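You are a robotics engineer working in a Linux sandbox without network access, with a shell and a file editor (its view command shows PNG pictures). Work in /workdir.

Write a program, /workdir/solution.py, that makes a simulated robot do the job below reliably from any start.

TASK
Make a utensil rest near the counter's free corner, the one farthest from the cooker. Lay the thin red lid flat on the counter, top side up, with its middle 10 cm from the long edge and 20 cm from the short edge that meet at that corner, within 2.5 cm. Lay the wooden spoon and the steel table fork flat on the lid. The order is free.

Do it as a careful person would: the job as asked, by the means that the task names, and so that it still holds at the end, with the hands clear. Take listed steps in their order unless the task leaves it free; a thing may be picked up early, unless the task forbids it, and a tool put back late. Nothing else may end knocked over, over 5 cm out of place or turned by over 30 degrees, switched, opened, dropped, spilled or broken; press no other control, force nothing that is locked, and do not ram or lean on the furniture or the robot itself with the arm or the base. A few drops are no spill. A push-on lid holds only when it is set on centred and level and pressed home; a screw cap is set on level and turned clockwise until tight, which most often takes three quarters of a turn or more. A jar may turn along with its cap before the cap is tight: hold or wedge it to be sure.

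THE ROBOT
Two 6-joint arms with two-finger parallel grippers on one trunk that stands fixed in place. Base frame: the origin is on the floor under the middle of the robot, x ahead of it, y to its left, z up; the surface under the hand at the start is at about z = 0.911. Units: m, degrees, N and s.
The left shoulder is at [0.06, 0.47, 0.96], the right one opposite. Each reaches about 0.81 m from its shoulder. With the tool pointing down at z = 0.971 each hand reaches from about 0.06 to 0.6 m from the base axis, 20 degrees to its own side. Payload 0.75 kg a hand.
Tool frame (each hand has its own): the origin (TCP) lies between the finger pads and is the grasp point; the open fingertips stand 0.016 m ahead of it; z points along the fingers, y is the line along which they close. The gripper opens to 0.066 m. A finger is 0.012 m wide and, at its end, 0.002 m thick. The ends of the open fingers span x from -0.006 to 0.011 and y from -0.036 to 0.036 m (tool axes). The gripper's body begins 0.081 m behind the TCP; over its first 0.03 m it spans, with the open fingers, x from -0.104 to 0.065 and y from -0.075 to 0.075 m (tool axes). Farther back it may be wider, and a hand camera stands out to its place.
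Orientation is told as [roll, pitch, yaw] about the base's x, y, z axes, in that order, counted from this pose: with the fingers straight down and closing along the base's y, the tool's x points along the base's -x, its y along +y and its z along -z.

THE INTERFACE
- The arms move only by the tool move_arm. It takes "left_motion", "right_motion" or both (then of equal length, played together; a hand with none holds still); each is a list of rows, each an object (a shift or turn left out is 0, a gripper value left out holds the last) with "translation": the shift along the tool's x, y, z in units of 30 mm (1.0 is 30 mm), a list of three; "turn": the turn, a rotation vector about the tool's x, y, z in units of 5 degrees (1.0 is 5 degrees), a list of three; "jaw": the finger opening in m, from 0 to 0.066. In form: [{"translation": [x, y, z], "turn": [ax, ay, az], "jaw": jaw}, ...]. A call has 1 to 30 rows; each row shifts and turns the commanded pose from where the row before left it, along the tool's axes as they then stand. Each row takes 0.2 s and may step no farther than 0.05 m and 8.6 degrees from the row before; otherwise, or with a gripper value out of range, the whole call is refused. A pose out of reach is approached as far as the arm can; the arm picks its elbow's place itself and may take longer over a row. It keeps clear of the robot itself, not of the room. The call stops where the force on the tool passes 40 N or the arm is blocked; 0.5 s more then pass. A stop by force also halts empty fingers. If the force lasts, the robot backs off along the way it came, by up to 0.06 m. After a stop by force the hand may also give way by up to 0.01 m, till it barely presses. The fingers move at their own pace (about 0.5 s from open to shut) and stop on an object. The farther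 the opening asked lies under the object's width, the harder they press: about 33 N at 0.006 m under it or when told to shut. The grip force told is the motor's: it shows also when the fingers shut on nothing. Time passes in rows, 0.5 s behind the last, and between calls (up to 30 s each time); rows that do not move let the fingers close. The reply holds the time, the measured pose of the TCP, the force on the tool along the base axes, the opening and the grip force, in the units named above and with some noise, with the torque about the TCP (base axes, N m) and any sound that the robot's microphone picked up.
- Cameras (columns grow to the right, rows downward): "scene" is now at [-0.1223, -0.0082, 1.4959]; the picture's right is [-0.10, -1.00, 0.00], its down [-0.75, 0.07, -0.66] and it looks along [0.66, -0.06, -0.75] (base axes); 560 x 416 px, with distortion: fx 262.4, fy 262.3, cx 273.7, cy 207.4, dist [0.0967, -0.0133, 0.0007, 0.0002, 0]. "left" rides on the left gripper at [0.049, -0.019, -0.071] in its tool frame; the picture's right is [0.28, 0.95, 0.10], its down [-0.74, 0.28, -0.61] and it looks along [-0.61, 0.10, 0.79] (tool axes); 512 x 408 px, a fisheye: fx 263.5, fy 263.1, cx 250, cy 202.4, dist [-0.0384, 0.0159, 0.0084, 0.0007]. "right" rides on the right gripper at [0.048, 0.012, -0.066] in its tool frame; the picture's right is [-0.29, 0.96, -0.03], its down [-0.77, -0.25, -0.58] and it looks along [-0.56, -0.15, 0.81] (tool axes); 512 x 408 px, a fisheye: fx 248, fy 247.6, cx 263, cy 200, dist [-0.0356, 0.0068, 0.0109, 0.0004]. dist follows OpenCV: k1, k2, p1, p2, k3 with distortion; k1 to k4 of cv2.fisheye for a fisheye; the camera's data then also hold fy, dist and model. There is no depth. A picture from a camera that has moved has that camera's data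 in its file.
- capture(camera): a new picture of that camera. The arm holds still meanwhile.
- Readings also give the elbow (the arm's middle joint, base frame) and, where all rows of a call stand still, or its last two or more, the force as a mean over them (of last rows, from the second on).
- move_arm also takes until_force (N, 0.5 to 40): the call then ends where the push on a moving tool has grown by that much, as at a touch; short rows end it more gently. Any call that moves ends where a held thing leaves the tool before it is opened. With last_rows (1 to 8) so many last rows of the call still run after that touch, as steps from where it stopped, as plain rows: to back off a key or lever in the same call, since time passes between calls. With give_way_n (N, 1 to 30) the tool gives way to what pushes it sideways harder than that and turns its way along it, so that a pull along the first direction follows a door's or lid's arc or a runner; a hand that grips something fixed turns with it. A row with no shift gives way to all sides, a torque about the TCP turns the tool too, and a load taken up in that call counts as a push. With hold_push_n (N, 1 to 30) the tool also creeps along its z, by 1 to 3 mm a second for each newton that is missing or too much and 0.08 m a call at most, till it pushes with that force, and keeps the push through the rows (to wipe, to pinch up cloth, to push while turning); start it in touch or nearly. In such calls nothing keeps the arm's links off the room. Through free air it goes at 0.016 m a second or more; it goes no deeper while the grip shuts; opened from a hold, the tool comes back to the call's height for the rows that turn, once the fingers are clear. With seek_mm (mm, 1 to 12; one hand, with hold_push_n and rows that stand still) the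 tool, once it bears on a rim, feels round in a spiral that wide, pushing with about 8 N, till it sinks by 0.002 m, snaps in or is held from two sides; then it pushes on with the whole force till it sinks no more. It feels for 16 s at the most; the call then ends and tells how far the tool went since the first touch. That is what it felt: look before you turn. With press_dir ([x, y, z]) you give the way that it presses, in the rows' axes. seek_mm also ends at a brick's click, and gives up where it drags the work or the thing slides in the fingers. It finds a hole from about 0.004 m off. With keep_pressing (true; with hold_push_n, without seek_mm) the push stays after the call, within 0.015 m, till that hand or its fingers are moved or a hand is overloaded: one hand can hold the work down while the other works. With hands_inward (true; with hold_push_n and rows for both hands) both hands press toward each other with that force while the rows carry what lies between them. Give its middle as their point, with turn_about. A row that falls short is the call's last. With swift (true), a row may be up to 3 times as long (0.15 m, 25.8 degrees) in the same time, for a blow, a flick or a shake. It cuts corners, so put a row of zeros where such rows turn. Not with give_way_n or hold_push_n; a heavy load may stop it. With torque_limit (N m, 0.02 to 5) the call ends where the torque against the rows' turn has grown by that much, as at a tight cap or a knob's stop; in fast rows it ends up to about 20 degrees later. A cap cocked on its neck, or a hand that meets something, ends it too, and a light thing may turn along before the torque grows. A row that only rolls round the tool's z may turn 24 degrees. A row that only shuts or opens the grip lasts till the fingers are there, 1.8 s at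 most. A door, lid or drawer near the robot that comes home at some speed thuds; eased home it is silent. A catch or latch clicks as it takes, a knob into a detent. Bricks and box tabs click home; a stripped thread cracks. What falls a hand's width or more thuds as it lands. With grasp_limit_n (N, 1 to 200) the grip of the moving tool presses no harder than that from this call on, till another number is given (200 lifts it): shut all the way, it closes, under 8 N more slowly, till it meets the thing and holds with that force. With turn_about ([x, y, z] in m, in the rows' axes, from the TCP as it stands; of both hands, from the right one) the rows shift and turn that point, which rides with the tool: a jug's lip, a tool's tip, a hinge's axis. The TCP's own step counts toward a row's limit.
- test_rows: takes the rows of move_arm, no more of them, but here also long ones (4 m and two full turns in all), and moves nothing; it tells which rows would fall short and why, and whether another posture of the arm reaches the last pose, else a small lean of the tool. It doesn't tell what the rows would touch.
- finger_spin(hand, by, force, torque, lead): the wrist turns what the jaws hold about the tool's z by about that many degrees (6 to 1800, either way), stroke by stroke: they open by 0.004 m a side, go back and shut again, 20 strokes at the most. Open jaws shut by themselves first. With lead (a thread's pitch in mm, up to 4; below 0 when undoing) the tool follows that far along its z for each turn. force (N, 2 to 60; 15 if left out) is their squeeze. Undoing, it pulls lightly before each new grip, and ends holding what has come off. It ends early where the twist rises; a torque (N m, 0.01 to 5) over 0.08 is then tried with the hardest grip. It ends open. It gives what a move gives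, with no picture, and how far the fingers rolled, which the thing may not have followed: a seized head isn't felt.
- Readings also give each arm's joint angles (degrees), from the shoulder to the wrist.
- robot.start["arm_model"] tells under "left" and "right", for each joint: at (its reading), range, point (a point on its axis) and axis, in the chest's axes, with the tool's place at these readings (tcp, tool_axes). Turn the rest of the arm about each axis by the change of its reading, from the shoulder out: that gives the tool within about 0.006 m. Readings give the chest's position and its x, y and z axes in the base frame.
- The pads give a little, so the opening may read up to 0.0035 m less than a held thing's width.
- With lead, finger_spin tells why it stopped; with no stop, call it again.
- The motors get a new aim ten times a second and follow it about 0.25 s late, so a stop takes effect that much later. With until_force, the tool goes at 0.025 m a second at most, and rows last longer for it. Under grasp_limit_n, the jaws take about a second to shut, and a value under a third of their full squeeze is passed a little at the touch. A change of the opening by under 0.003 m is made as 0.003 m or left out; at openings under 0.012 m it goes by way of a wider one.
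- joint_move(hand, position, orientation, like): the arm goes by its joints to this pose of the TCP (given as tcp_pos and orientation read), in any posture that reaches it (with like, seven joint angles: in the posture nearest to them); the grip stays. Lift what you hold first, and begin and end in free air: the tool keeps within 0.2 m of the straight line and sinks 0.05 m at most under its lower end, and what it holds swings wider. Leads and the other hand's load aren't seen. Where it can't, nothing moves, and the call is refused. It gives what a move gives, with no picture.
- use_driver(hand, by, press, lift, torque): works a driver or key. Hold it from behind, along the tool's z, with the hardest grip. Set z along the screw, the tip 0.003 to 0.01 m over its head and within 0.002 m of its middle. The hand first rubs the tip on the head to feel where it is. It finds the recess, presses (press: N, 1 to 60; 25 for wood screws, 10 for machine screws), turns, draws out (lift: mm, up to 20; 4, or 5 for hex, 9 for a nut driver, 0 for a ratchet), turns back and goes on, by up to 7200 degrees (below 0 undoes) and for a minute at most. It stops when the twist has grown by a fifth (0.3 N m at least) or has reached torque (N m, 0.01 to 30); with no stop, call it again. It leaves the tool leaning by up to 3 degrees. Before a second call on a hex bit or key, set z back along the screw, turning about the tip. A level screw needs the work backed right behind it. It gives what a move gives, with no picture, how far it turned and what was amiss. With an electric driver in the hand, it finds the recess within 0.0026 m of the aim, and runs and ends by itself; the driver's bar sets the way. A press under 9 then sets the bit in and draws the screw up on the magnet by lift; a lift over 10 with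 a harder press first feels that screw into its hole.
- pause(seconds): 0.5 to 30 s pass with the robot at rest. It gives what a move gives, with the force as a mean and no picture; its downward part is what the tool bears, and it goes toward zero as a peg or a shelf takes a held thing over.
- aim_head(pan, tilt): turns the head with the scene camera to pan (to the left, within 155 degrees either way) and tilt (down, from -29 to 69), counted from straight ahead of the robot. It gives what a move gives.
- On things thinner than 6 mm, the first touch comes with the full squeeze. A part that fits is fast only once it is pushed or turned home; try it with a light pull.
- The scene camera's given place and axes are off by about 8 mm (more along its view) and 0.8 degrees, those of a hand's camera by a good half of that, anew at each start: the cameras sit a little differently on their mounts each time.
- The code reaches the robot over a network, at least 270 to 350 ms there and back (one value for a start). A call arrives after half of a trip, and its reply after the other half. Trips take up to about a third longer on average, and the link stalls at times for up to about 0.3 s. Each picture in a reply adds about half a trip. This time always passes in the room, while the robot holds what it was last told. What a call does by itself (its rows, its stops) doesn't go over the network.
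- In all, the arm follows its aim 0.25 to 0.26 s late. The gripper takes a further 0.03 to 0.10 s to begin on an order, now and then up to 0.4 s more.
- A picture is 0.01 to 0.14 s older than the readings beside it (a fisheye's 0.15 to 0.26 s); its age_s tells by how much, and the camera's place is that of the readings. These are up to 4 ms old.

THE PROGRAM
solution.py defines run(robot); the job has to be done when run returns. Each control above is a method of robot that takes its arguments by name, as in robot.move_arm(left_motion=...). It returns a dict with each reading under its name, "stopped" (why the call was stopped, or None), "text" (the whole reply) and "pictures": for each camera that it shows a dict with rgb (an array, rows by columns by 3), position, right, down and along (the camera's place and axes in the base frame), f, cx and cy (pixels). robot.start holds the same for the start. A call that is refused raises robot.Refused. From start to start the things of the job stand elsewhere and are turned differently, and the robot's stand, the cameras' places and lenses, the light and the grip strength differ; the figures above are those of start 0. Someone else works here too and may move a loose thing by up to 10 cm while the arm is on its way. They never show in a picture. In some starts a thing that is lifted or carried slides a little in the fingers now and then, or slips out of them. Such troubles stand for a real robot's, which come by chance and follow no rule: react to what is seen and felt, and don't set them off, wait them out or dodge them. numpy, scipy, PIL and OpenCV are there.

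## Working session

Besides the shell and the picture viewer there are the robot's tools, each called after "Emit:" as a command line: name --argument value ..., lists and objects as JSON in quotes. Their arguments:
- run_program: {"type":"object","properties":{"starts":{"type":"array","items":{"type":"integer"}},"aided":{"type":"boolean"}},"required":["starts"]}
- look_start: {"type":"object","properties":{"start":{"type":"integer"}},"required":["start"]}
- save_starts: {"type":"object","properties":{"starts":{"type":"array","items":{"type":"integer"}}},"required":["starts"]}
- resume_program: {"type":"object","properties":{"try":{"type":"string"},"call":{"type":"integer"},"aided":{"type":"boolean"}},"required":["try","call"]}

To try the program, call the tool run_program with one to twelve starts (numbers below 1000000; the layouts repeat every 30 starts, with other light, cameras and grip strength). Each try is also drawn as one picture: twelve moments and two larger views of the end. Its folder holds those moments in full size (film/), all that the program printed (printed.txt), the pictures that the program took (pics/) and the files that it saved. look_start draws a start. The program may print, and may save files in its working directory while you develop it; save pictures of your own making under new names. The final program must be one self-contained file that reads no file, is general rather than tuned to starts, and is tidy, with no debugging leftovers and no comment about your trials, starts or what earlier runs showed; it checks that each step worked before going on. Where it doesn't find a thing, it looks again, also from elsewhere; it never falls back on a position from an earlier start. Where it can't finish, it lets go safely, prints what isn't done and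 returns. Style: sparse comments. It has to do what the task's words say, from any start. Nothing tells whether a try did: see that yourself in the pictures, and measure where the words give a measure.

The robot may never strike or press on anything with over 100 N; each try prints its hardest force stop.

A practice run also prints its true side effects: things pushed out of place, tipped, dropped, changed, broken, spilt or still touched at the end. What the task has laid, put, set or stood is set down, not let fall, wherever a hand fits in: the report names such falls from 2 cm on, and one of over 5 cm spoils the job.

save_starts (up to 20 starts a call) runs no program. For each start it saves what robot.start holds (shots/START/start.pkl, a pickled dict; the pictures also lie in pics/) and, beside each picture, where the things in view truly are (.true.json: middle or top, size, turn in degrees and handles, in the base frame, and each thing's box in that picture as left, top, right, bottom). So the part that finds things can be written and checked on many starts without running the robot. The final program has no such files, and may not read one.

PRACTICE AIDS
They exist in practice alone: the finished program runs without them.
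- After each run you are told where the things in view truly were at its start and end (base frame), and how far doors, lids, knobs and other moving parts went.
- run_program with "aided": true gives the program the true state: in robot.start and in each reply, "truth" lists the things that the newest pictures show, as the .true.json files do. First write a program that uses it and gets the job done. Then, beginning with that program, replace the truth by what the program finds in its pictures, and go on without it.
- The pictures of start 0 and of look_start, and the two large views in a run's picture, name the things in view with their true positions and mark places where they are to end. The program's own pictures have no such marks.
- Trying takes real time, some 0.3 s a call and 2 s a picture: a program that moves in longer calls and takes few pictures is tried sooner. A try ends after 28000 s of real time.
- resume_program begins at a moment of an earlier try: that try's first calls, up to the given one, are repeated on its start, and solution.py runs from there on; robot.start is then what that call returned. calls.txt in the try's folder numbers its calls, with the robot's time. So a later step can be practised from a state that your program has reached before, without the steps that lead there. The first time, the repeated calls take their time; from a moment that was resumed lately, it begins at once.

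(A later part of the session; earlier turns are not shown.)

```bash
cd /workdir && cat src/b_view.py src/c_find.py
```

```text
# ---------------------------------------------------------------- pictures

class Grid:
    """A level raster; rows run along the base's x, columns along its y."""

    def __init__(self, low, high, cell):
        self.cell = cell
        self.low = np.round(np.asarray(low[:2]) / cell) * cell
        self.shape = tuple(np.round((np.asarray(high[:2]) - self.low) / cell).astype(int))

    @classmethod
    def around(cls, centre, half, cell):
        return cls(np.asarray(centre[:2]) - half, np.asarray(centre[:2]) + half, cell)

    def xy(self, index):
        return self.low + np.asarray(index) * self.cell

    def index(self, xy):
        return (np.asarray(xy)[..., :2] - self.low) / self.cell

    def points(self, z):
        xy = self.xy(np.moveaxis(np.indices(self.shape), 0, -1))
        return np.dstack([xy, np.full(self.shape, z)])


class View:
    """A picture with its lens and its camera's pose."""

    def __init__(self, picture, arm=None):
        self.lens, self.arm = picture, arm
        self.rgb = picture['rgb'].astype(np.float32)
        self.given = np.array(picture['position'], float), camera_axes(picture)
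        if arm:
            R = self.given[1] @ arm.mount[1].T
            self.joints = arm.inverse(self.given[0] - R @ arm.mount[0], R)

    def pose(self):
        arm = self.arm
        if not arm:
            return self.given
        p, R = arm.forward(self.joints + arm.offsets)
        return p + R @ (arm.mount[0] + arm.mount_error[:3]), R @ turn(arm.mount_error[3:]) @ arm.mount[1]

    def project(self, points, widest=1.15):
        position, R = self.pose()
        x, y, z = np.moveaxis(((points - position) @ R).astype(np.float32), -1, 0)
        k = self.lens['dist']
        r = np.hypot(x, y) + 1e-9
        angle = np.arctan2(r, z)
        if self.lens['model'] == 'fisheye':
            t = angle ** 2
            scale = angle * (1 + t * (k[0] + t * (k[1] + t * (k[2] + t * k[3])))) / r
            u, v = x * scale, y * scale
        else:
            x, y = x / np.maximum(z, 1e-3), y / np.maximum(z, 1e-3)
            t = np.minimum(x * x + y * y, 4)
            scale = 1 + t * (k[0] + t * (k[1] + t * k[4]))
            u = x * scale + 2 * k[2] * x * y + k[3] * (t + 2 * x * x)
            v = y * scale + 2 * k[3] * x * y + k[2] * (t + 2 * y * y)
        u = np.where(angle < widest, u * self.lens['f'] + self.lens['cx'], -99)
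        return u.astype(np.float32), (v * self.lens['fy'] + self.lens['cy']).astype(np.float32)

    def flatten(self, image, grid, z):
        """The image as it lies on the level plane at height z."""
        return cv2.remap(image, *self.project(grid.points(z)), cv2.INTER_LINEAR)


def blur(image, sigma):
    return cv2.GaussianBlur(image, (0, 0), sigma)


def masked_blur(image, mask, sigma):
    mask = mask.astype(np.float32)
    if image.ndim == 3:
        return blur(image * mask[..., None], sigma) / (blur(mask, sigma)[..., None] + 1e-6)
    return blur(image * mask, sigma) / (blur(mask, sigma) + 1e-6)


# ---------------------------------------------------------------- calibration

class Calibration:
    """Finds the joint offsets, the hand cameras' seats and the counter's height.

    They are the values with which the laminate's pattern lines up between hand pictures
    and with which fingertips that touch the counter lie in its plane.
    """
    CELL, PATCH = 0.0015, 16
    SPREAD = np.r_[np.radians([1.0, 1.5, 2.0, 3.0, 2.5, 2.0]), [0.005] * 3, np.radians([0.4] * 3)]

    def __init__(self, arms):
        self.arms = arms
        self.counter = COUNTER_GUESS
        self.views, self.pairs, self.touches = [], [], []

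    def texture(self, view, grid):
        flat = view.flatten(view.rgb, grid, self.counter)
        grey = flat.mean(2)
        tint = flat / (grey[..., None] + 1)
        near = np.linalg.norm(grid.points(0)[..., :2] - view.pose()[0][:2], axis=2) < 0.36
        bright = near & (grey > 0.45 * np.percentile(grey, 95)) & (grey > 40)
        if bright.sum() < 500:
            return np.zeros(grid.shape, np.float32), np.zeros(grid.shape, bool)
        bare = near & (np.abs(tint - np.median(tint[bright], axis=0)).max(2) < 0.06)
        bare = ndi.binary_erosion(bare & (grey > 0.6 * np.median(grey[bright])), iterations=4)
        log = np.log(grey + 1)
        detail = masked_blur(log, bare, 1.2) - masked_blur(log, bare, 5)
        return np.clip(detail * bare, -0.025, 0.025), bare

    def match(self, first, second, grid, textures, search):
        """Rays of the two views, in their cameras' axes, that show the same spots."""
        (a, seen_a), (b, seen_b) = textures
        r, size = self.PATCH, 2 * self.PATCH + 1
        shared = cv2.blur((seen_a & seen_b).astype(np.float32), (size, size)) > 0.9
        found = []
        for i, j in itertools.product(*(range(r + search, n - r - search, 16) for n in grid.shape)):
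            patch = a[i - r:i + r + 1, j - r:j + r + 1]
            if not shared[i, j] or (np.abs(patch) > 0.024).mean() > 0.03 or patch.std() < 5e-4:
                continue
            area = b[i - r - search:i + r + search + 1, j - r - search:j + r + search + 1]
            score = cv2.matchTemplate(area, patch, cv2.TM_CCOEFF_NORMED)
            k, m = np.unravel_index(score.argmax(), score.shape)
            if score[k, m] > 0.5 and 0 < min(k, m) and max(k, m) < 2 * search:
                found.append([(i, j), (i + k - search + peak_offset(score[k - 1:k + 2, m]),
                                       j + m - search + peak_offset(score[k, m - 1:m + 2]))])
        if len(found) < 6:
            return None
        spots = grid.xy(np.array(found))
        rays = []
        for n, view in enumerate((first, second)):
            position, R = view.pose()
            rays.append((np.c_[spots[:, n], np.full(len(spots), self.counter)] - position) @ R)
        return first, second, rays

    def values(self):
        return np.concatenate([np.r_[arm.offsets, arm.mount_error] for arm in self.arms] + [[self.counter]])

    def assign(self, x):
        for n, arm in enumerate(self.arms):
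            arm.offsets, arm.mount_error = x[12 * n:12 * n + 6], x[12 * n + 6:12 * n + 12]
        self.counter = x[-1]

    def misfits(self, x):
        """Gaps in mm between matched spots, and between touching fingertips and the counter."""
        self.assign(x)
        poses = {view: view.pose() for view in self.views}
        gaps = [np.zeros((0, 2))]
        for first, second, rays in self.pairs:
            spots, heights = [], []
            for view, ray in zip((first, second), rays):
                position, R = poses[view]
                d = ray @ R.T
                heights.append(position[2] - self.counter)
                spots.append(position[:2] - d[:, :2] * heights[-1] / d[:, 2:])
            gaps.append((spots[0] - spots[1]) * 0.22 / np.mean(heights))
        for arm, joints, gap in self.touches:
            gaps.append([[lowest_tip(*arm.forward(joints + arm.offsets), gap) - self.counter, 0.0]])
        return 1000 * np.concatenate(gaps)

    def solve(self, tolerances):
        x = self.values()
        centre = np.append(np.zeros(len(x) - 1), COUNTER_GUESS)
        spread = np.append(np.tile(self.SPREAD, len(self.arms)), 0.008)
        share = np.concatenate([np.full(len(rays[0]), min(0.3, 12 / len(rays[0]))) for _, _, rays in self.pairs]
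                               + [np.ones(len(self.touches))])
        for tolerance in tolerances:
            gaps = self.misfits(x)
            slopes = np.stack([(self.misfits(x + 1e-5 * e) - gaps).ravel() / 1e-5 for e in np.eye(len(x))], 1)
            weight = np.repeat(share / (1 + (gaps ** 2).sum(1) / tolerance ** 2), 2)
            x = x - np.linalg.solve(slopes.T @ (slopes * weight[:, None]) + np.diag(spread ** -2),
                                    slopes.T @ (weight * gaps.ravel()) + (x - centre) / spread ** 2)
        self.assign(x)

    def add_view(self, view):
        def apart(other):
            return np.linalg.norm(other.pose()[0] - view.pose()[0])

        own = sorted((v for v in self.views if v.arm is view.arm), key=apart)
        others = sorted((v for v in self.views if v.arm is not view.arm), key=apart)
        partners = [v for v in own[:3] + others[:2] if apart(v) < 0.45]
        self.views.append(view)
        grid = Grid.around(view.pose()[0], 0.38, self.CELL)
        earlier = self.pairs
        rounds = [(34, (20, 12, 7, 4, 2)), (12, (4, 2, 1.5))] if len(own) < 3 else []
        for search, tolerances in (rounds + [(7, (3, 1.5))] if partners else []):
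            mine = self.texture(view, grid)
            pairs = [self.match(view, v, grid, (mine, self.texture(v, grid)), search) for v in partners]
            self.pairs = earlier + [pair for pair in pairs if pair]
            self.solve(tolerances)

    def support(self, arm):
        """How many pairs of this arm's views line up well."""
        good = np.linalg.norm(self.misfits(self.values()), axis=1) < 2
        ends = np.cumsum([len(rays[0]) for _, _, rays in self.pairs]).astype(int)
        return sum(first.arm is arm and second.arm is arm and part.sum() >= 8 and part.mean() > 0.5
                   for (first, second, _), part in zip(self.pairs, np.split(good, ends)))

    def add_touch(self, arm):
        self.touches.append((arm, arm.read_joints(), arm.gap()))
        self.solve((6, 4))


def peak_offset(three):
    return (three[0] - three[2]) / (2 * (three[0] - 2 * three[1] + three[2]) - 1e-9)


def lowest_tip(p, R, gap):
    return p[2] + TIP * R[2, 2] - abs(R[2, 1]) * (gap / 2 + 0.002) + min(-0.006 * R[2, 0], 0.006 * R[2, 0])


# ---------------------------------------------------------------- things

class Shape:
    """A thing's outline, from rows of (place along it, half width, height) in mm."""

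    def __init__(self, name, rows, skirt=0.0):
        self.name, self.skirt = name, skirt
        self.rows = np.array(rows) / 1000
        loop = np.r_[self.rows, self.rows[::-1] * [1, -1, 1], self.rows[:1]]
        run = np.r_[0, np.cumsum(np.linalg.norm(np.diff(loop[:, :2], axis=0), axis=1))]
        self.outline = np.stack([np.interp(np.arange(120) / 120 * run[-1], run, c) for c in loop.T], 1)
        tangent = np.roll(self.outline, -1, 0) - np.roll(self.outline, 1, 0)
        self.normals = np.cross(UP, tangent) / np.linalg.norm(tangent[:, :2], axis=1, keepdims=True)


LID = Shape('lid', [(-83, 20, 23), (-81, 31, 23), (-75, 40, 23), (-66, 46, 23), (-55, 48, 23),
                    (55, 48, 23), (66, 46, 23), (75, 40, 23), (81, 31, 23), (83, 20, 23)], skirt=0.013)
SPOON = Shape('spoon', [(-149, 2, 7), (-144, 6, 7), (60, 6, 9), (66, 10, 11), (75, 17, 13), (90, 23, 14),
                        (107, 24, 14), (125, 22, 14), (140, 15, 14), (149, 5, 14)])
FORK = Shape('fork', [(-98, 4, 2), (-95, 6, 2), (-58, 5.8, 5), (4, 3.3, 11.5), (14, 3.5, 10), (24, 7.5, 7),
                      (39, 12, 2), (51, 12.5, 2), (74, 12.5, 9), (98, 11.5, 21)])


class Spot:
    """A level frame: its origin, its heading and how far its floor lies above the counter."""

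    def __init__(self, xy, yaw, lift=0.0, size=1.0):
        self.xy, self.yaw, self.lift, self.size = np.array(xy[:2], float), yaw, lift, size
        self.score, self.arm = 0.0, None

    def to_world(self, xy):
        return self.xy + np.asarray(xy)[..., :2] @ rot_z(self.yaw)[:2, :2].T

    def to_local(self, xy):
        return (np.asarray(xy)[..., :2] - self.xy) @ rot_z(self.yaw)[:2, :2]


def ramp(x, low, high):
    return np.clip((x - low) / (high - low), 0, 1)


def on_counter(corner, xy, margin=0.0):
    along, inward = np.moveaxis(corner.to_local(xy), -1, 0)
    return (along > margin) & (inward > margin) & (along < 1.2) & (inward < 0.7)


# ---------------------------------------------------------------- finding

NEUTRAL = 0.2


class Finder:
    """Finds things and the counter's corner in one view."""

    def __init__(self, view, counter):
        self.view, self.counter = view, counter
        self.log = np.log(blur(view.rgb, 0.6) + 8)
        position = view.pose()[0]
        grid = Grid.around(position if view.arm else [0.55, 0.0], 0.3, 0.01)
        pixels = view.flatten(self.log, grid, counter).reshape(-1, 3)
        paleness = pixels.min(1)
        usual, palest = np.percentile(paleness[paleness > 2], [60, 95])
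        self.bare = np.median(pixels[paleness >= max(usual, palest - 0.3)], axis=0)
        self.hidden = self.finger_mask() if view.arm else np.zeros(self.log.shape[:2], bool)

    def finger_mask(self):
        view = self.view
        p, R = view.arm.forward(view.joints + view.arm.offsets)
        tips = view.project(p + np.array([[0, -0.035, TIP], [0, 0.035, TIP]]) @ R.T)[1]
        relative = self.log - self.bare
        dark = (relative.max(2) < -0.6) & (relative[..., 0] - relative[..., 1] < 0.3)
        dark[:max(int(tips.min()) - 25, 0)] = False
        labels = ndi.label(ndi.binary_opening(dark, iterations=2))[0]
        border = np.r_[labels[-1], labels[:, 0], labels[:, -1]]
        return ndi.binary_dilation(np.isin(labels, border[border > 0]), iterations=4)

    def silhouettes(self, things, margin):
        mask = np.zeros(self.hidden.shape, np.uint8)
        for shape, spot in things:
            outline = shape.outline * spot.size + (margin + shape.skirt / 2) * shape.normals
            points = np.c_[spot.to_world(outline), self.counter + spot.lift + outline[:, 2] - shape.skirt]
            pixels = np.round(self.view.project(points, 2.0)).T
            cv2.fillPoly(mask, [pixels.astype(np.int32)], 1)
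        return mask > 0

    def evidence(self, shape):
        """How much each pixel looks like a part of the thing, from 0 to 1."""
        relative = self.log - self.bare
        red, yellow = relative[..., 0] - relative[..., 1], relative[..., 1] - relative[..., 2]
        lid = ramp(red - 0.5 * np.maximum(yellow, 0), 0.2, 0.4)
        warmth = np.maximum(red + yellow, 0) * (1 - lid)
        width = 101 if self.view.arm else 19
        warmth -= cv2.morphologyEx(blur(warmth, 1.5), cv2.MORPH_OPEN, np.ones((width, width), np.uint8))
        wood = ramp(warmth, 0.06, 0.3) * ramp(red, 0.02, 0.1) * ramp(yellow, -0.02, 0.06)
        if shape is not FORK:
            return lid if shape is LID else wood
        if self.view.arm:
            detail = blur(np.abs((blur(self.log, 0.6) - blur(self.log, 1.5)).mean(2)), 1.0)
            grain = np.median(detail[(self.log - self.bare).min(2) > -0.4])
            detail = ramp(np.log(detail / (grain + 0.001) + 1e-3), 0.3, 2.3)
        else:
            plain = np.log(cv2.medianBlur(self.view.lens['rgb'], 15).astype(np.float32) + 8)
            detail = ramp(blur(np.abs(self.log - plain).max(2), 0.7), 0.03, 0.12)
        return detail * (1 - np.maximum(lid, wood))

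    def candidates(self, shape, evidence, centre, half, lift, yaws, count):
        """The best places on a coarse raster."""
        cell, margin = 0.003, 56
        grid = Grid.around(centre, np.asarray(half) + margin * cell, cell)
        rows, columns = np.array(grid.shape) - 2 * margin
        outline, normals = shape.outline[::2], shape.normals[::2]
        levels = np.round((outline[:, 2] - shape.skirt / 2) / 0.004).astype(int)
        soft = blur(evidence, 1.5 if self.view.arm else 0.5)
        both = np.dstack([np.where(self.hidden, 0, soft - NEUTRAL), soft * ~self.hidden]).astype(np.float32)
        layers = {k: cv2.split(self.view.flatten(both, grid, self.counter + lift + 0.004 * k)) for k in set(levels)}
        inset = 0.01 if shape is LID else 0.004 if shape is SPOON else 0.002
        best, best_yaw = np.full((rows, columns), -np.inf, np.float32), np.zeros((rows, columns))
        for yaw in yaws:
            parts = np.zeros((6, rows, columns), np.float32)
            for side, (offset, add) in enumerate(((-inset, np.add), (0.011, np.subtract))):
                steps = np.round(Spot([0, 0], yaw).to_world(outline + offset * normals) / cell).astype(int) + margin
                for n, (i, j) in enumerate(steps):
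                    add(parts[n // 10], layers[levels[n]][side][i:i + rows, j:j + columns], out=parts[n // 10])
            score = parts.mean(0) + 0.5 * parts.min(0)
            best_yaw[score > best] = yaw
            best = np.maximum(best, score)
        peaks = np.argwhere(best == ndi.maximum_filter(best, 15))
        peaks = peaks[np.argsort(-best[tuple(peaks.T)])[:count]]
        return [Spot(grid.xy(peak + margin), best_yaw[tuple(peak)], lift) for peak in peaks]

    def contrasts(self, shape, image, lift, poses):
        """For poses (x, y, yaw, size): inside against outside along the outline, and where that is seen."""
        position = self.view.pose()[0]
        spin = np.exp(1j * poses[:, 2:3])
        normals = spin * (shape.normals @ [1, 1j, 0])
        outline = poses[:, :2] @ [[1], [1j]] + poses[:, 3:] * spin * (shape.outline @ [1, 1j, 0])
        away = outline - position @ [1, 1j, 0]
        z = self.counter + lift + shape.outline[:, 2] - shape.skirt * ((away / normals).real < 0)
        pixel = np.maximum(np.hypot(abs(away), position[2] - z) / self.view.lens['f'], 0.0009)
        inset, outset = (1.0, 5.0) if shape is FORK else (2.0, 2.0)
        samples = []
        for offset in (-np.minimum(inset * pixel, 0.005), np.minimum(outset * pixel, 0.01)):
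            points = outline + offset * normals
            samples.append(cv2.remap(image, *self.view.project(np.dstack([points.real, points.imag, z])),
                                     cv2.INTER_LINEAR))
        return samples[0][..., 0] - samples[1][..., 0], samples[0][..., 1] * samples[1][..., 1]

    def refine(self, shape, evidence, spot, size=None):
        image = np.dstack([blur(evidence, 0.8), ~self.hidden]).astype(np.float32)
        pose = np.r_[spot.xy, spot.yaw, 1.0]
        stencil = np.array(list(itertools.product((0, -1, 1), repeat=4))) * [0.004, 0.0015, 0.025, 0.04]
        for scale in (2, 1, 1, 1, 0.5, 0.5, 0.25, 0.25):
            poses = pose + scale * np.c_[Spot([0, 0], pose[2]).to_world(stencil), stencil[:, 2:]]
            poses[:, 3] = size or np.clip(poses[:, 3], 0.88, 1.12)
            contrast, seen = self.contrasts(shape, image, spot.lift, poses)
            parts = ((contrast - NEUTRAL) * seen).reshape(len(poses), 6, -1).mean(2)
            best = (parts.mean(1) + 0.2 * parts.min(1)).argmax()
            pose = poses[best]
        found = Spot(pose, pose[2], spot.lift, pose[3])
        found.seen, found.arm = seen[best].mean(), self.view.arm
        found.score = NEUTRAL + (parts[best].mean() + 0.5 * parts[best].min()) / 1.5
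        if shape is FORK and self.view.arm and not size:
            found.score *= 0.3 + 0.7 * self.tines(image, found)
        return found

    def tines(self, image, spot):
        """How clearly there are stripes where the fork's tines should be, from 0 to 1."""
        patch = np.stack(np.meshgrid(np.linspace(0.058, 0.093, 12), np.arange(-13, 14) / 1000), -1)
        z = self.counter + spot.lift + np.interp(patch[..., 0], FORK.rows[:, 0], FORK.rows[:, 2])
        pixels = self.view.project(np.dstack([spot.to_world(patch * spot.size), z]))
        detail, seen = cv2.split(cv2.remap(image, *pixels, cv2.INTER_LINEAR))
        steps = np.diff(cv2.remap(self.log, *pixels, cv2.INTER_LINEAR).mean(2), axis=0)
        wave = np.exp(2j * np.pi * np.arange(len(steps)) / 6.9) / len(steps)
        striped = 2 * abs(wave @ (steps - steps.mean(0))) ** 2 / (steps.var(0) + 1e-4)
        weight = seen.min(0) / max(seen.min(0).sum(), 6)
        return ramp(striped @ weight, 0.1, 0.33) * ramp(detail[3::5].min(0) @ weight, 0.1, 0.45)

    def runs_on(self, shape, spot):
        """How far the evidence goes on beyond the ends of the supposed thing, from 0 to 1."""
        beyond = np.stack(np.meshgrid(shape.rows[-1, 0] + np.arange(0.025, 0.055, 0.005), [-0.02, 0, 0.02]), -1)
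        evidence = self.evidence(shape).astype(np.float32)
        ends = [np.dstack([spot.to_world(side * beyond), np.full(beyond.shape[:2], self.counter)]) for side in (-1, 1)]
        return np.mean([cv2.remap(evidence, *self.view.project(end), cv2.INTER_LINEAR).max(0) for end in ends])

    def find(self, shape, centre, half, lift=0.0, count=4):
        """Places near the centre that look like the thing, best first."""
        evidence = self.evidence(shape)
        yaws = np.radians(np.arange(0, 180, 6) if shape is LID else np.arange(0, 360, 3))
        spots = self.candidates(shape, evidence, centre, half, lift, yaws, count)
        if shape is FORK:
            spots += [Spot(spot.xy, spot.yaw + np.pi, lift) for spot in spots]
        return sorted((self.refine(shape, evidence, spot) for spot in spots), key=lambda spot: -spot.score)

    def track(self, shape, known, half):
        """The best place for a thing that should lie about as known."""
        evidence = self.evidence(shape)
        yaws = known.yaw + np.radians(np.arange(-15, 16, 3))
        spots = [known] + self.candidates(shape, evidence, known.xy, half, known.lift, yaws, 1)
        return max((self.refine(shape, evidence, spot, known.size) for spot in spots),
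                   key=lambda spot: spot.score - np.linalg.norm(spot.xy - known.xy))

    def edges(self, frame, grid):
        """Evidence that the worktop begins at each cell, going along the frame's x and along its y."""
        relative = self.log - self.bare
        image = np.dstack([relative.mean(2), relative[..., 0] - relative[..., 2], ~self.hidden]).astype(np.float32)
        points = grid.points(self.counter)
        points[..., :2] = frame.to_world(points)
        flat = blur(cv2.remap(image, *self.view.project(points), cv2.INTER_LINEAR), 1)
        found = []
        for axis in (0, 1):
            inner, outer = np.roll(flat, -1, axis), np.roll(flat, 1, axis)
            brighter, warmer, _ = cv2.split(inner - outer)
            step = np.maximum(brighter, 0 if axis else -0.5 * brighter) + 2 * np.maximum(warmer, 0)
            pale = ramp(np.roll(flat[..., 0], -6, axis), -0.8, -0.45)
            found.append(step / (step + 0.15) * pale * (inner[..., 2] * outer[..., 2] > 0.98))
        return found

    def find_corner(self, guess, half, swing):
        """The counter's corner near the guess, with its x along the long edge and its y along the short one."""
        cell, length = (0.0015, 90) if self.view.arm else (0.005, 80)
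        grid = Grid([-half[0] - 40 * cell, -half[1]], np.add(half, [0.25, length * cell]), cell)
        frames = [Spot(guess.xy, guess.yaw + a) for a in np.radians(np.linspace(-swing, swing, 41))]
        frame = max(frames, key=lambda frame: self.edges(frame, grid)[1][:, 2:-length].mean(0).max())
        short, long = self.edges(frame, grid)
        j = 2 + long[:, 2:-length].mean(0).argmax()
        bend = int(0.03 / cell)
        stretch = ndi.uniform_filter1d(long[:, j], 40)
        begins = np.roll(stretch, -20 - bend) - np.roll(stretch, 20)
        score = np.sqrt(short[:, j + bend:j + length].mean(1) * np.maximum(begins, 0))[40:-40 - bend]
        corner = Spot(frame.to_world(grid.xy([40 + score.argmax(), j])), frame.yaw)
        corner.score = score.max()
        return corner

    def clutter(self, without):
        """Pixels that show neither bare worktop nor the given things, and those among them that are solidly dark."""
        relative = self.log - self.bare
        dark = relative.max(2) < -0.6
        detail = np.abs((self.log - blur(self.log, 2)).mean(2))
        other = dark | (detail > 0.025 + 3 * np.median(detail[abs(relative).max(2) < 0.15]))
        unknown = ~ndi.binary_dilation(self.silhouettes(without, 0.012), iterations=3)
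        other = ndi.binary_opening(ndi.binary_closing(other & unknown, np.ones((6, 6))), np.ones((3, 3)))
        return other, ndi.binary_opening(dark & unknown, np.ones((8, 8)))
```

```bash
cd /workdir && cat src/d_plan.py
```

```text
# ---------------------------------------------------------------- planning

LID_FLOOR = 0.023
LID_TOP = 0.027
FINGERS = np.array([(x, side * y, z) for side in (-1, 1) for x, y, z in
                    [(0, 0.018, TIP), (0, 0.024, -0.01), (-0.012, 0.034, -0.04), (0.012, 0.034, -0.04)]])
BODY = np.array([(x, y, -0.081) for x in (-0.104, -0.06, -0.02, 0.02, 0.065) for y in np.linspace(-0.075, 0.075, 5)]
                + [(0.05, y, -0.055) for y in (-0.02, 0.02)])
HAND = np.r_[FINGERS, BODY]


class Terrain:
    """Heights above the counter."""
    GRID = Grid([0.1, -1.25], [1.1, 1.25], 0.005)

    def __init__(self, heights=None):
        self.heights = np.zeros(self.GRID.shape, np.float32) if heights is None else heights

    @classmethod
    def from_scene(cls, finder, corner, without):
        """As high as things can be that stand on the counter and fill the cluttered pixels."""
        low, tall = (mask.astype(np.float32) for mask in finder.clutter(without))
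        terrain, standing = cls(), on_counter(corner, cls.GRID.points(0), 0.06)
        for z in np.arange(0, 0.18, 0.01):
            standing &= finder.view.flatten(low if z < 0.055 else tall, cls.GRID, finder.counter + z) > 0.3
            terrain.heights[standing] = z + 0.012
        return terrain.widened(0.01)

    @classmethod
    def footprint(cls, shape, spot):
        mask = np.zeros(cls.GRID.shape, np.uint8)
        outline = spot.to_world(shape.outline * spot.size)
        return cv2.fillPoly(mask, [np.round(cls.GRID.index(outline)[:, ::-1]).astype(np.int32)], 1) > 0

    def plus(self, things):
        heights = self.heights
        for shape, spot in things:
            along = spot.to_local(self.GRID.points(0))[..., 0]
            top = spot.lift + 0.004 + np.interp(along, shape.rows[:, 0], shape.rows[:, 2])
            heights = np.maximum(heights, self.footprint(shape, spot) * top)
        return Terrain(heights.astype(np.float32))

    def widened(self, margin):
        size = 2 * round(margin / self.GRID.cell) + 1
        return Terrain(cv2.dilate(self.heights, cv2.getStructuringElement(cv2.MORPH_ELLIPSE, (size, size))))

    def at(self, points):
        index = np.clip(np.round(self.GRID.index(points)).astype(int), 0, np.array(self.GRID.shape) - 1)
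        return self.heights[index[..., 0], index[..., 1]]


class Grasps:
    """The ways to hold a thing: tool poses in its frame, and what each costs."""

    def __init__(self, holds, floor, jaw, rolls):
        self.floor, self.jaw = floor, jaw
        found = []
        for (x, y, yaw, cost), flip, pitch, roll in itertools.product(holds, (0, np.pi), range(-42, 43, 6), rolls):
            R = rot_z(yaw + flip) @ rot_x(np.radians(roll)) @ rot_y(np.radians(pitch)) @ DOWNWARD
            p = np.array([x, y, 0.0]) - 0.008 * R[:, 2]
            p[2] += floor - lowest_tip(p, R, jaw)
            if (p + BODY @ R.T)[:, 2].min() > floor + 0.016:
                found.append((p, R, cost + (pitch / 30) ** 2 + (roll / 10) ** 2, roll == 0))
        self.points, self.turns, self.costs, self.level = (np.array(column) for column in zip(*found))

    def pose(self, spot, counter, which=slice(None)):
        heading = rot_z(spot.yaw)
        return self.points[which] @ heading.T + [*spot.xy, counter + spot.lift], heading @ self.turns[which]

    def spot(self, p, R, counter, which):
        """Where the thing is when the tool that holds it has this pose."""
        heading = R @ self.turns[which].T
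        origin = p - heading @ self.points[which]
        return Spot(origin, np.arctan2(heading[1, 0], heading[0, 0]), origin[2] - counter)


GRASPS = {
    LID: Grasps([(x, y, 0, (x / 0.045) ** 2) for x in (-0.04, -0.02, 0, 0.02, 0.04) for y in (-0.044, 0.044)]
                + [(x, 0, np.pi / 2, 1.2) for x in (-0.078, 0.078)], LID_FLOOR, 0.05, [0]),
    SPOON: Grasps([(s, 0, 0, ((s - 0.02) / 0.08) ** 2) for s in np.arange(-0.12, 0.05, 0.02)],
                  0.0, 0.032, range(-21, 22, 7)),
    FORK: Grasps([(s, 0, 0, ((s + 0.01) / 0.05) ** 2) for s in np.arange(-0.06, 0.01, 0.015)],
                 0.0, 0.03, range(-21, 22, 7)),
}

Move = collections.namedtuple('Move', 'cost shape arm grasp target')


class Planner:
    """Chooses arm, grasp and stopover for bringing one thing to one of its targets."""
    STOPOVER = 2.5

    def __init__(self, shape, terrain, counter, corner):
        self.shape, self.grasps, self.counter, self.corner = shape, GRASPS[shape], counter, corner
        self.terrain = terrain

    def reach_costs(self, arm, spot):
        """For each grasp: how hard it is for the arm to hold the thing at the spot."""
        p, R = self.grasps.pose(spot, self.counter)
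        slack = np.minimum(arm.slack(p, R), arm.slack(p + 0.012 * UP, R))
        costs = np.where(slack > 2, 1.5 * ramp(slack, 16, 2) ** 2, np.inf)
        fit = slack > 2
        hand = p[fit, None] + HAND @ R[fit].transpose(0, 2, 1)
        room = hand[..., 2] - self.counter - self.terrain.at(hand) - np.where(HAND[:, 2] > -0.05, -0.006, 0.02)
        costs[fit] += 5 * ramp(-room.min(1), 0, 0.015)
        return costs

    def spins(self, arm, spot):
        q = arm.inverse(*self.grasps.pose(spot, self.counter))
        return q[:, 0] - q[:, 5]

    def options(self, arms, spot):
        return {arm: (self.reach_costs(arm, spot), self.spins(arm, spot)) for arm in arms}

    def link(self, first, second, target, final):
        """The cheapest move between two sets of options."""
        best = Move(np.inf, self.shape, None, None, target)
        for arm in (arm for arm in first if arm in second):
            (here, spin), (there, end_spin) = first[arm], second[arm]
            costs = self.grasps.costs + here + there + 0.08 * (end_spin - spin) ** 2
            if final:
                costs = np.where(self.grasps.level, costs + abs(wrap(target.yaw - self.corner.yaw, np.pi)), np.inf)
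            if costs.min() < best.cost:
                best = Move(costs.min(), self.shape, arm, costs.argmin(), target)
        return best

    def direct(self, arms, spot, targets):
        start = self.options(arms, spot)
        return min((self.link(start, self.options(arms, target), target, True) for target in targets),
                   key=lambda move: move.cost, default=Move(np.inf, self.shape, None, None, None))

    def free_spots(self, taken, size):
        taken = taken.widened(0.02)
        outline = self.shape.outline * size
        points = np.r_[outline, outline[::4] / 2]
        yaws = np.radians(np.arange(0, 360, 30))
        for along, inward, yaw in itertools.product(np.arange(0.1, 0.9, 0.04), np.arange(0.07, 0.34, 0.035), yaws):
            spot = Spot(self.corner.to_world([along, inward]), self.corner.yaw + yaw, 0.0, size)
            covered = spot.to_world(points)
            if on_counter(self.corner, covered, 0.02).all() and not taken.at(covered).any():
                yield spot

    def indirect(self, arms, spot, all_arms, targets, taken):
        """The first of the two moves that make the cheapest way over a free place on the counter."""
        start = self.options(arms, spot)
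        ends = [self.options(all_arms, target) for target in targets]
        able = [[arm for arm in arms if np.isfinite(start[arm][0]).any()],
                [arm for arm in all_arms if any(np.isfinite(end[arm][0]).any() for end in ends)]]
        best = Move(np.inf, self.shape, None, None, None)
        if not all(able):
            return best

        def stretch(stop):
            return max(min(abs(np.linalg.norm(stop.xy - arm.shoulder[:2]) - 0.42) for arm in some) for some in able)

        for stop in sorted(self.free_spots(taken, spot.size), key=stretch)[:200]:
            middle = self.options(all_arms, stop)
            first = self.link(start, middle, stop, False)
            cost = first.cost + self.STOPOVER + np.linalg.norm(stop.xy - spot.xy)
            if cost < best.cost:
                cost += min(self.link(middle, end, target, True).cost for end, target in zip(ends, targets))
                if cost < best.cost:
                    best = first._replace(cost=cost)
        return best
```

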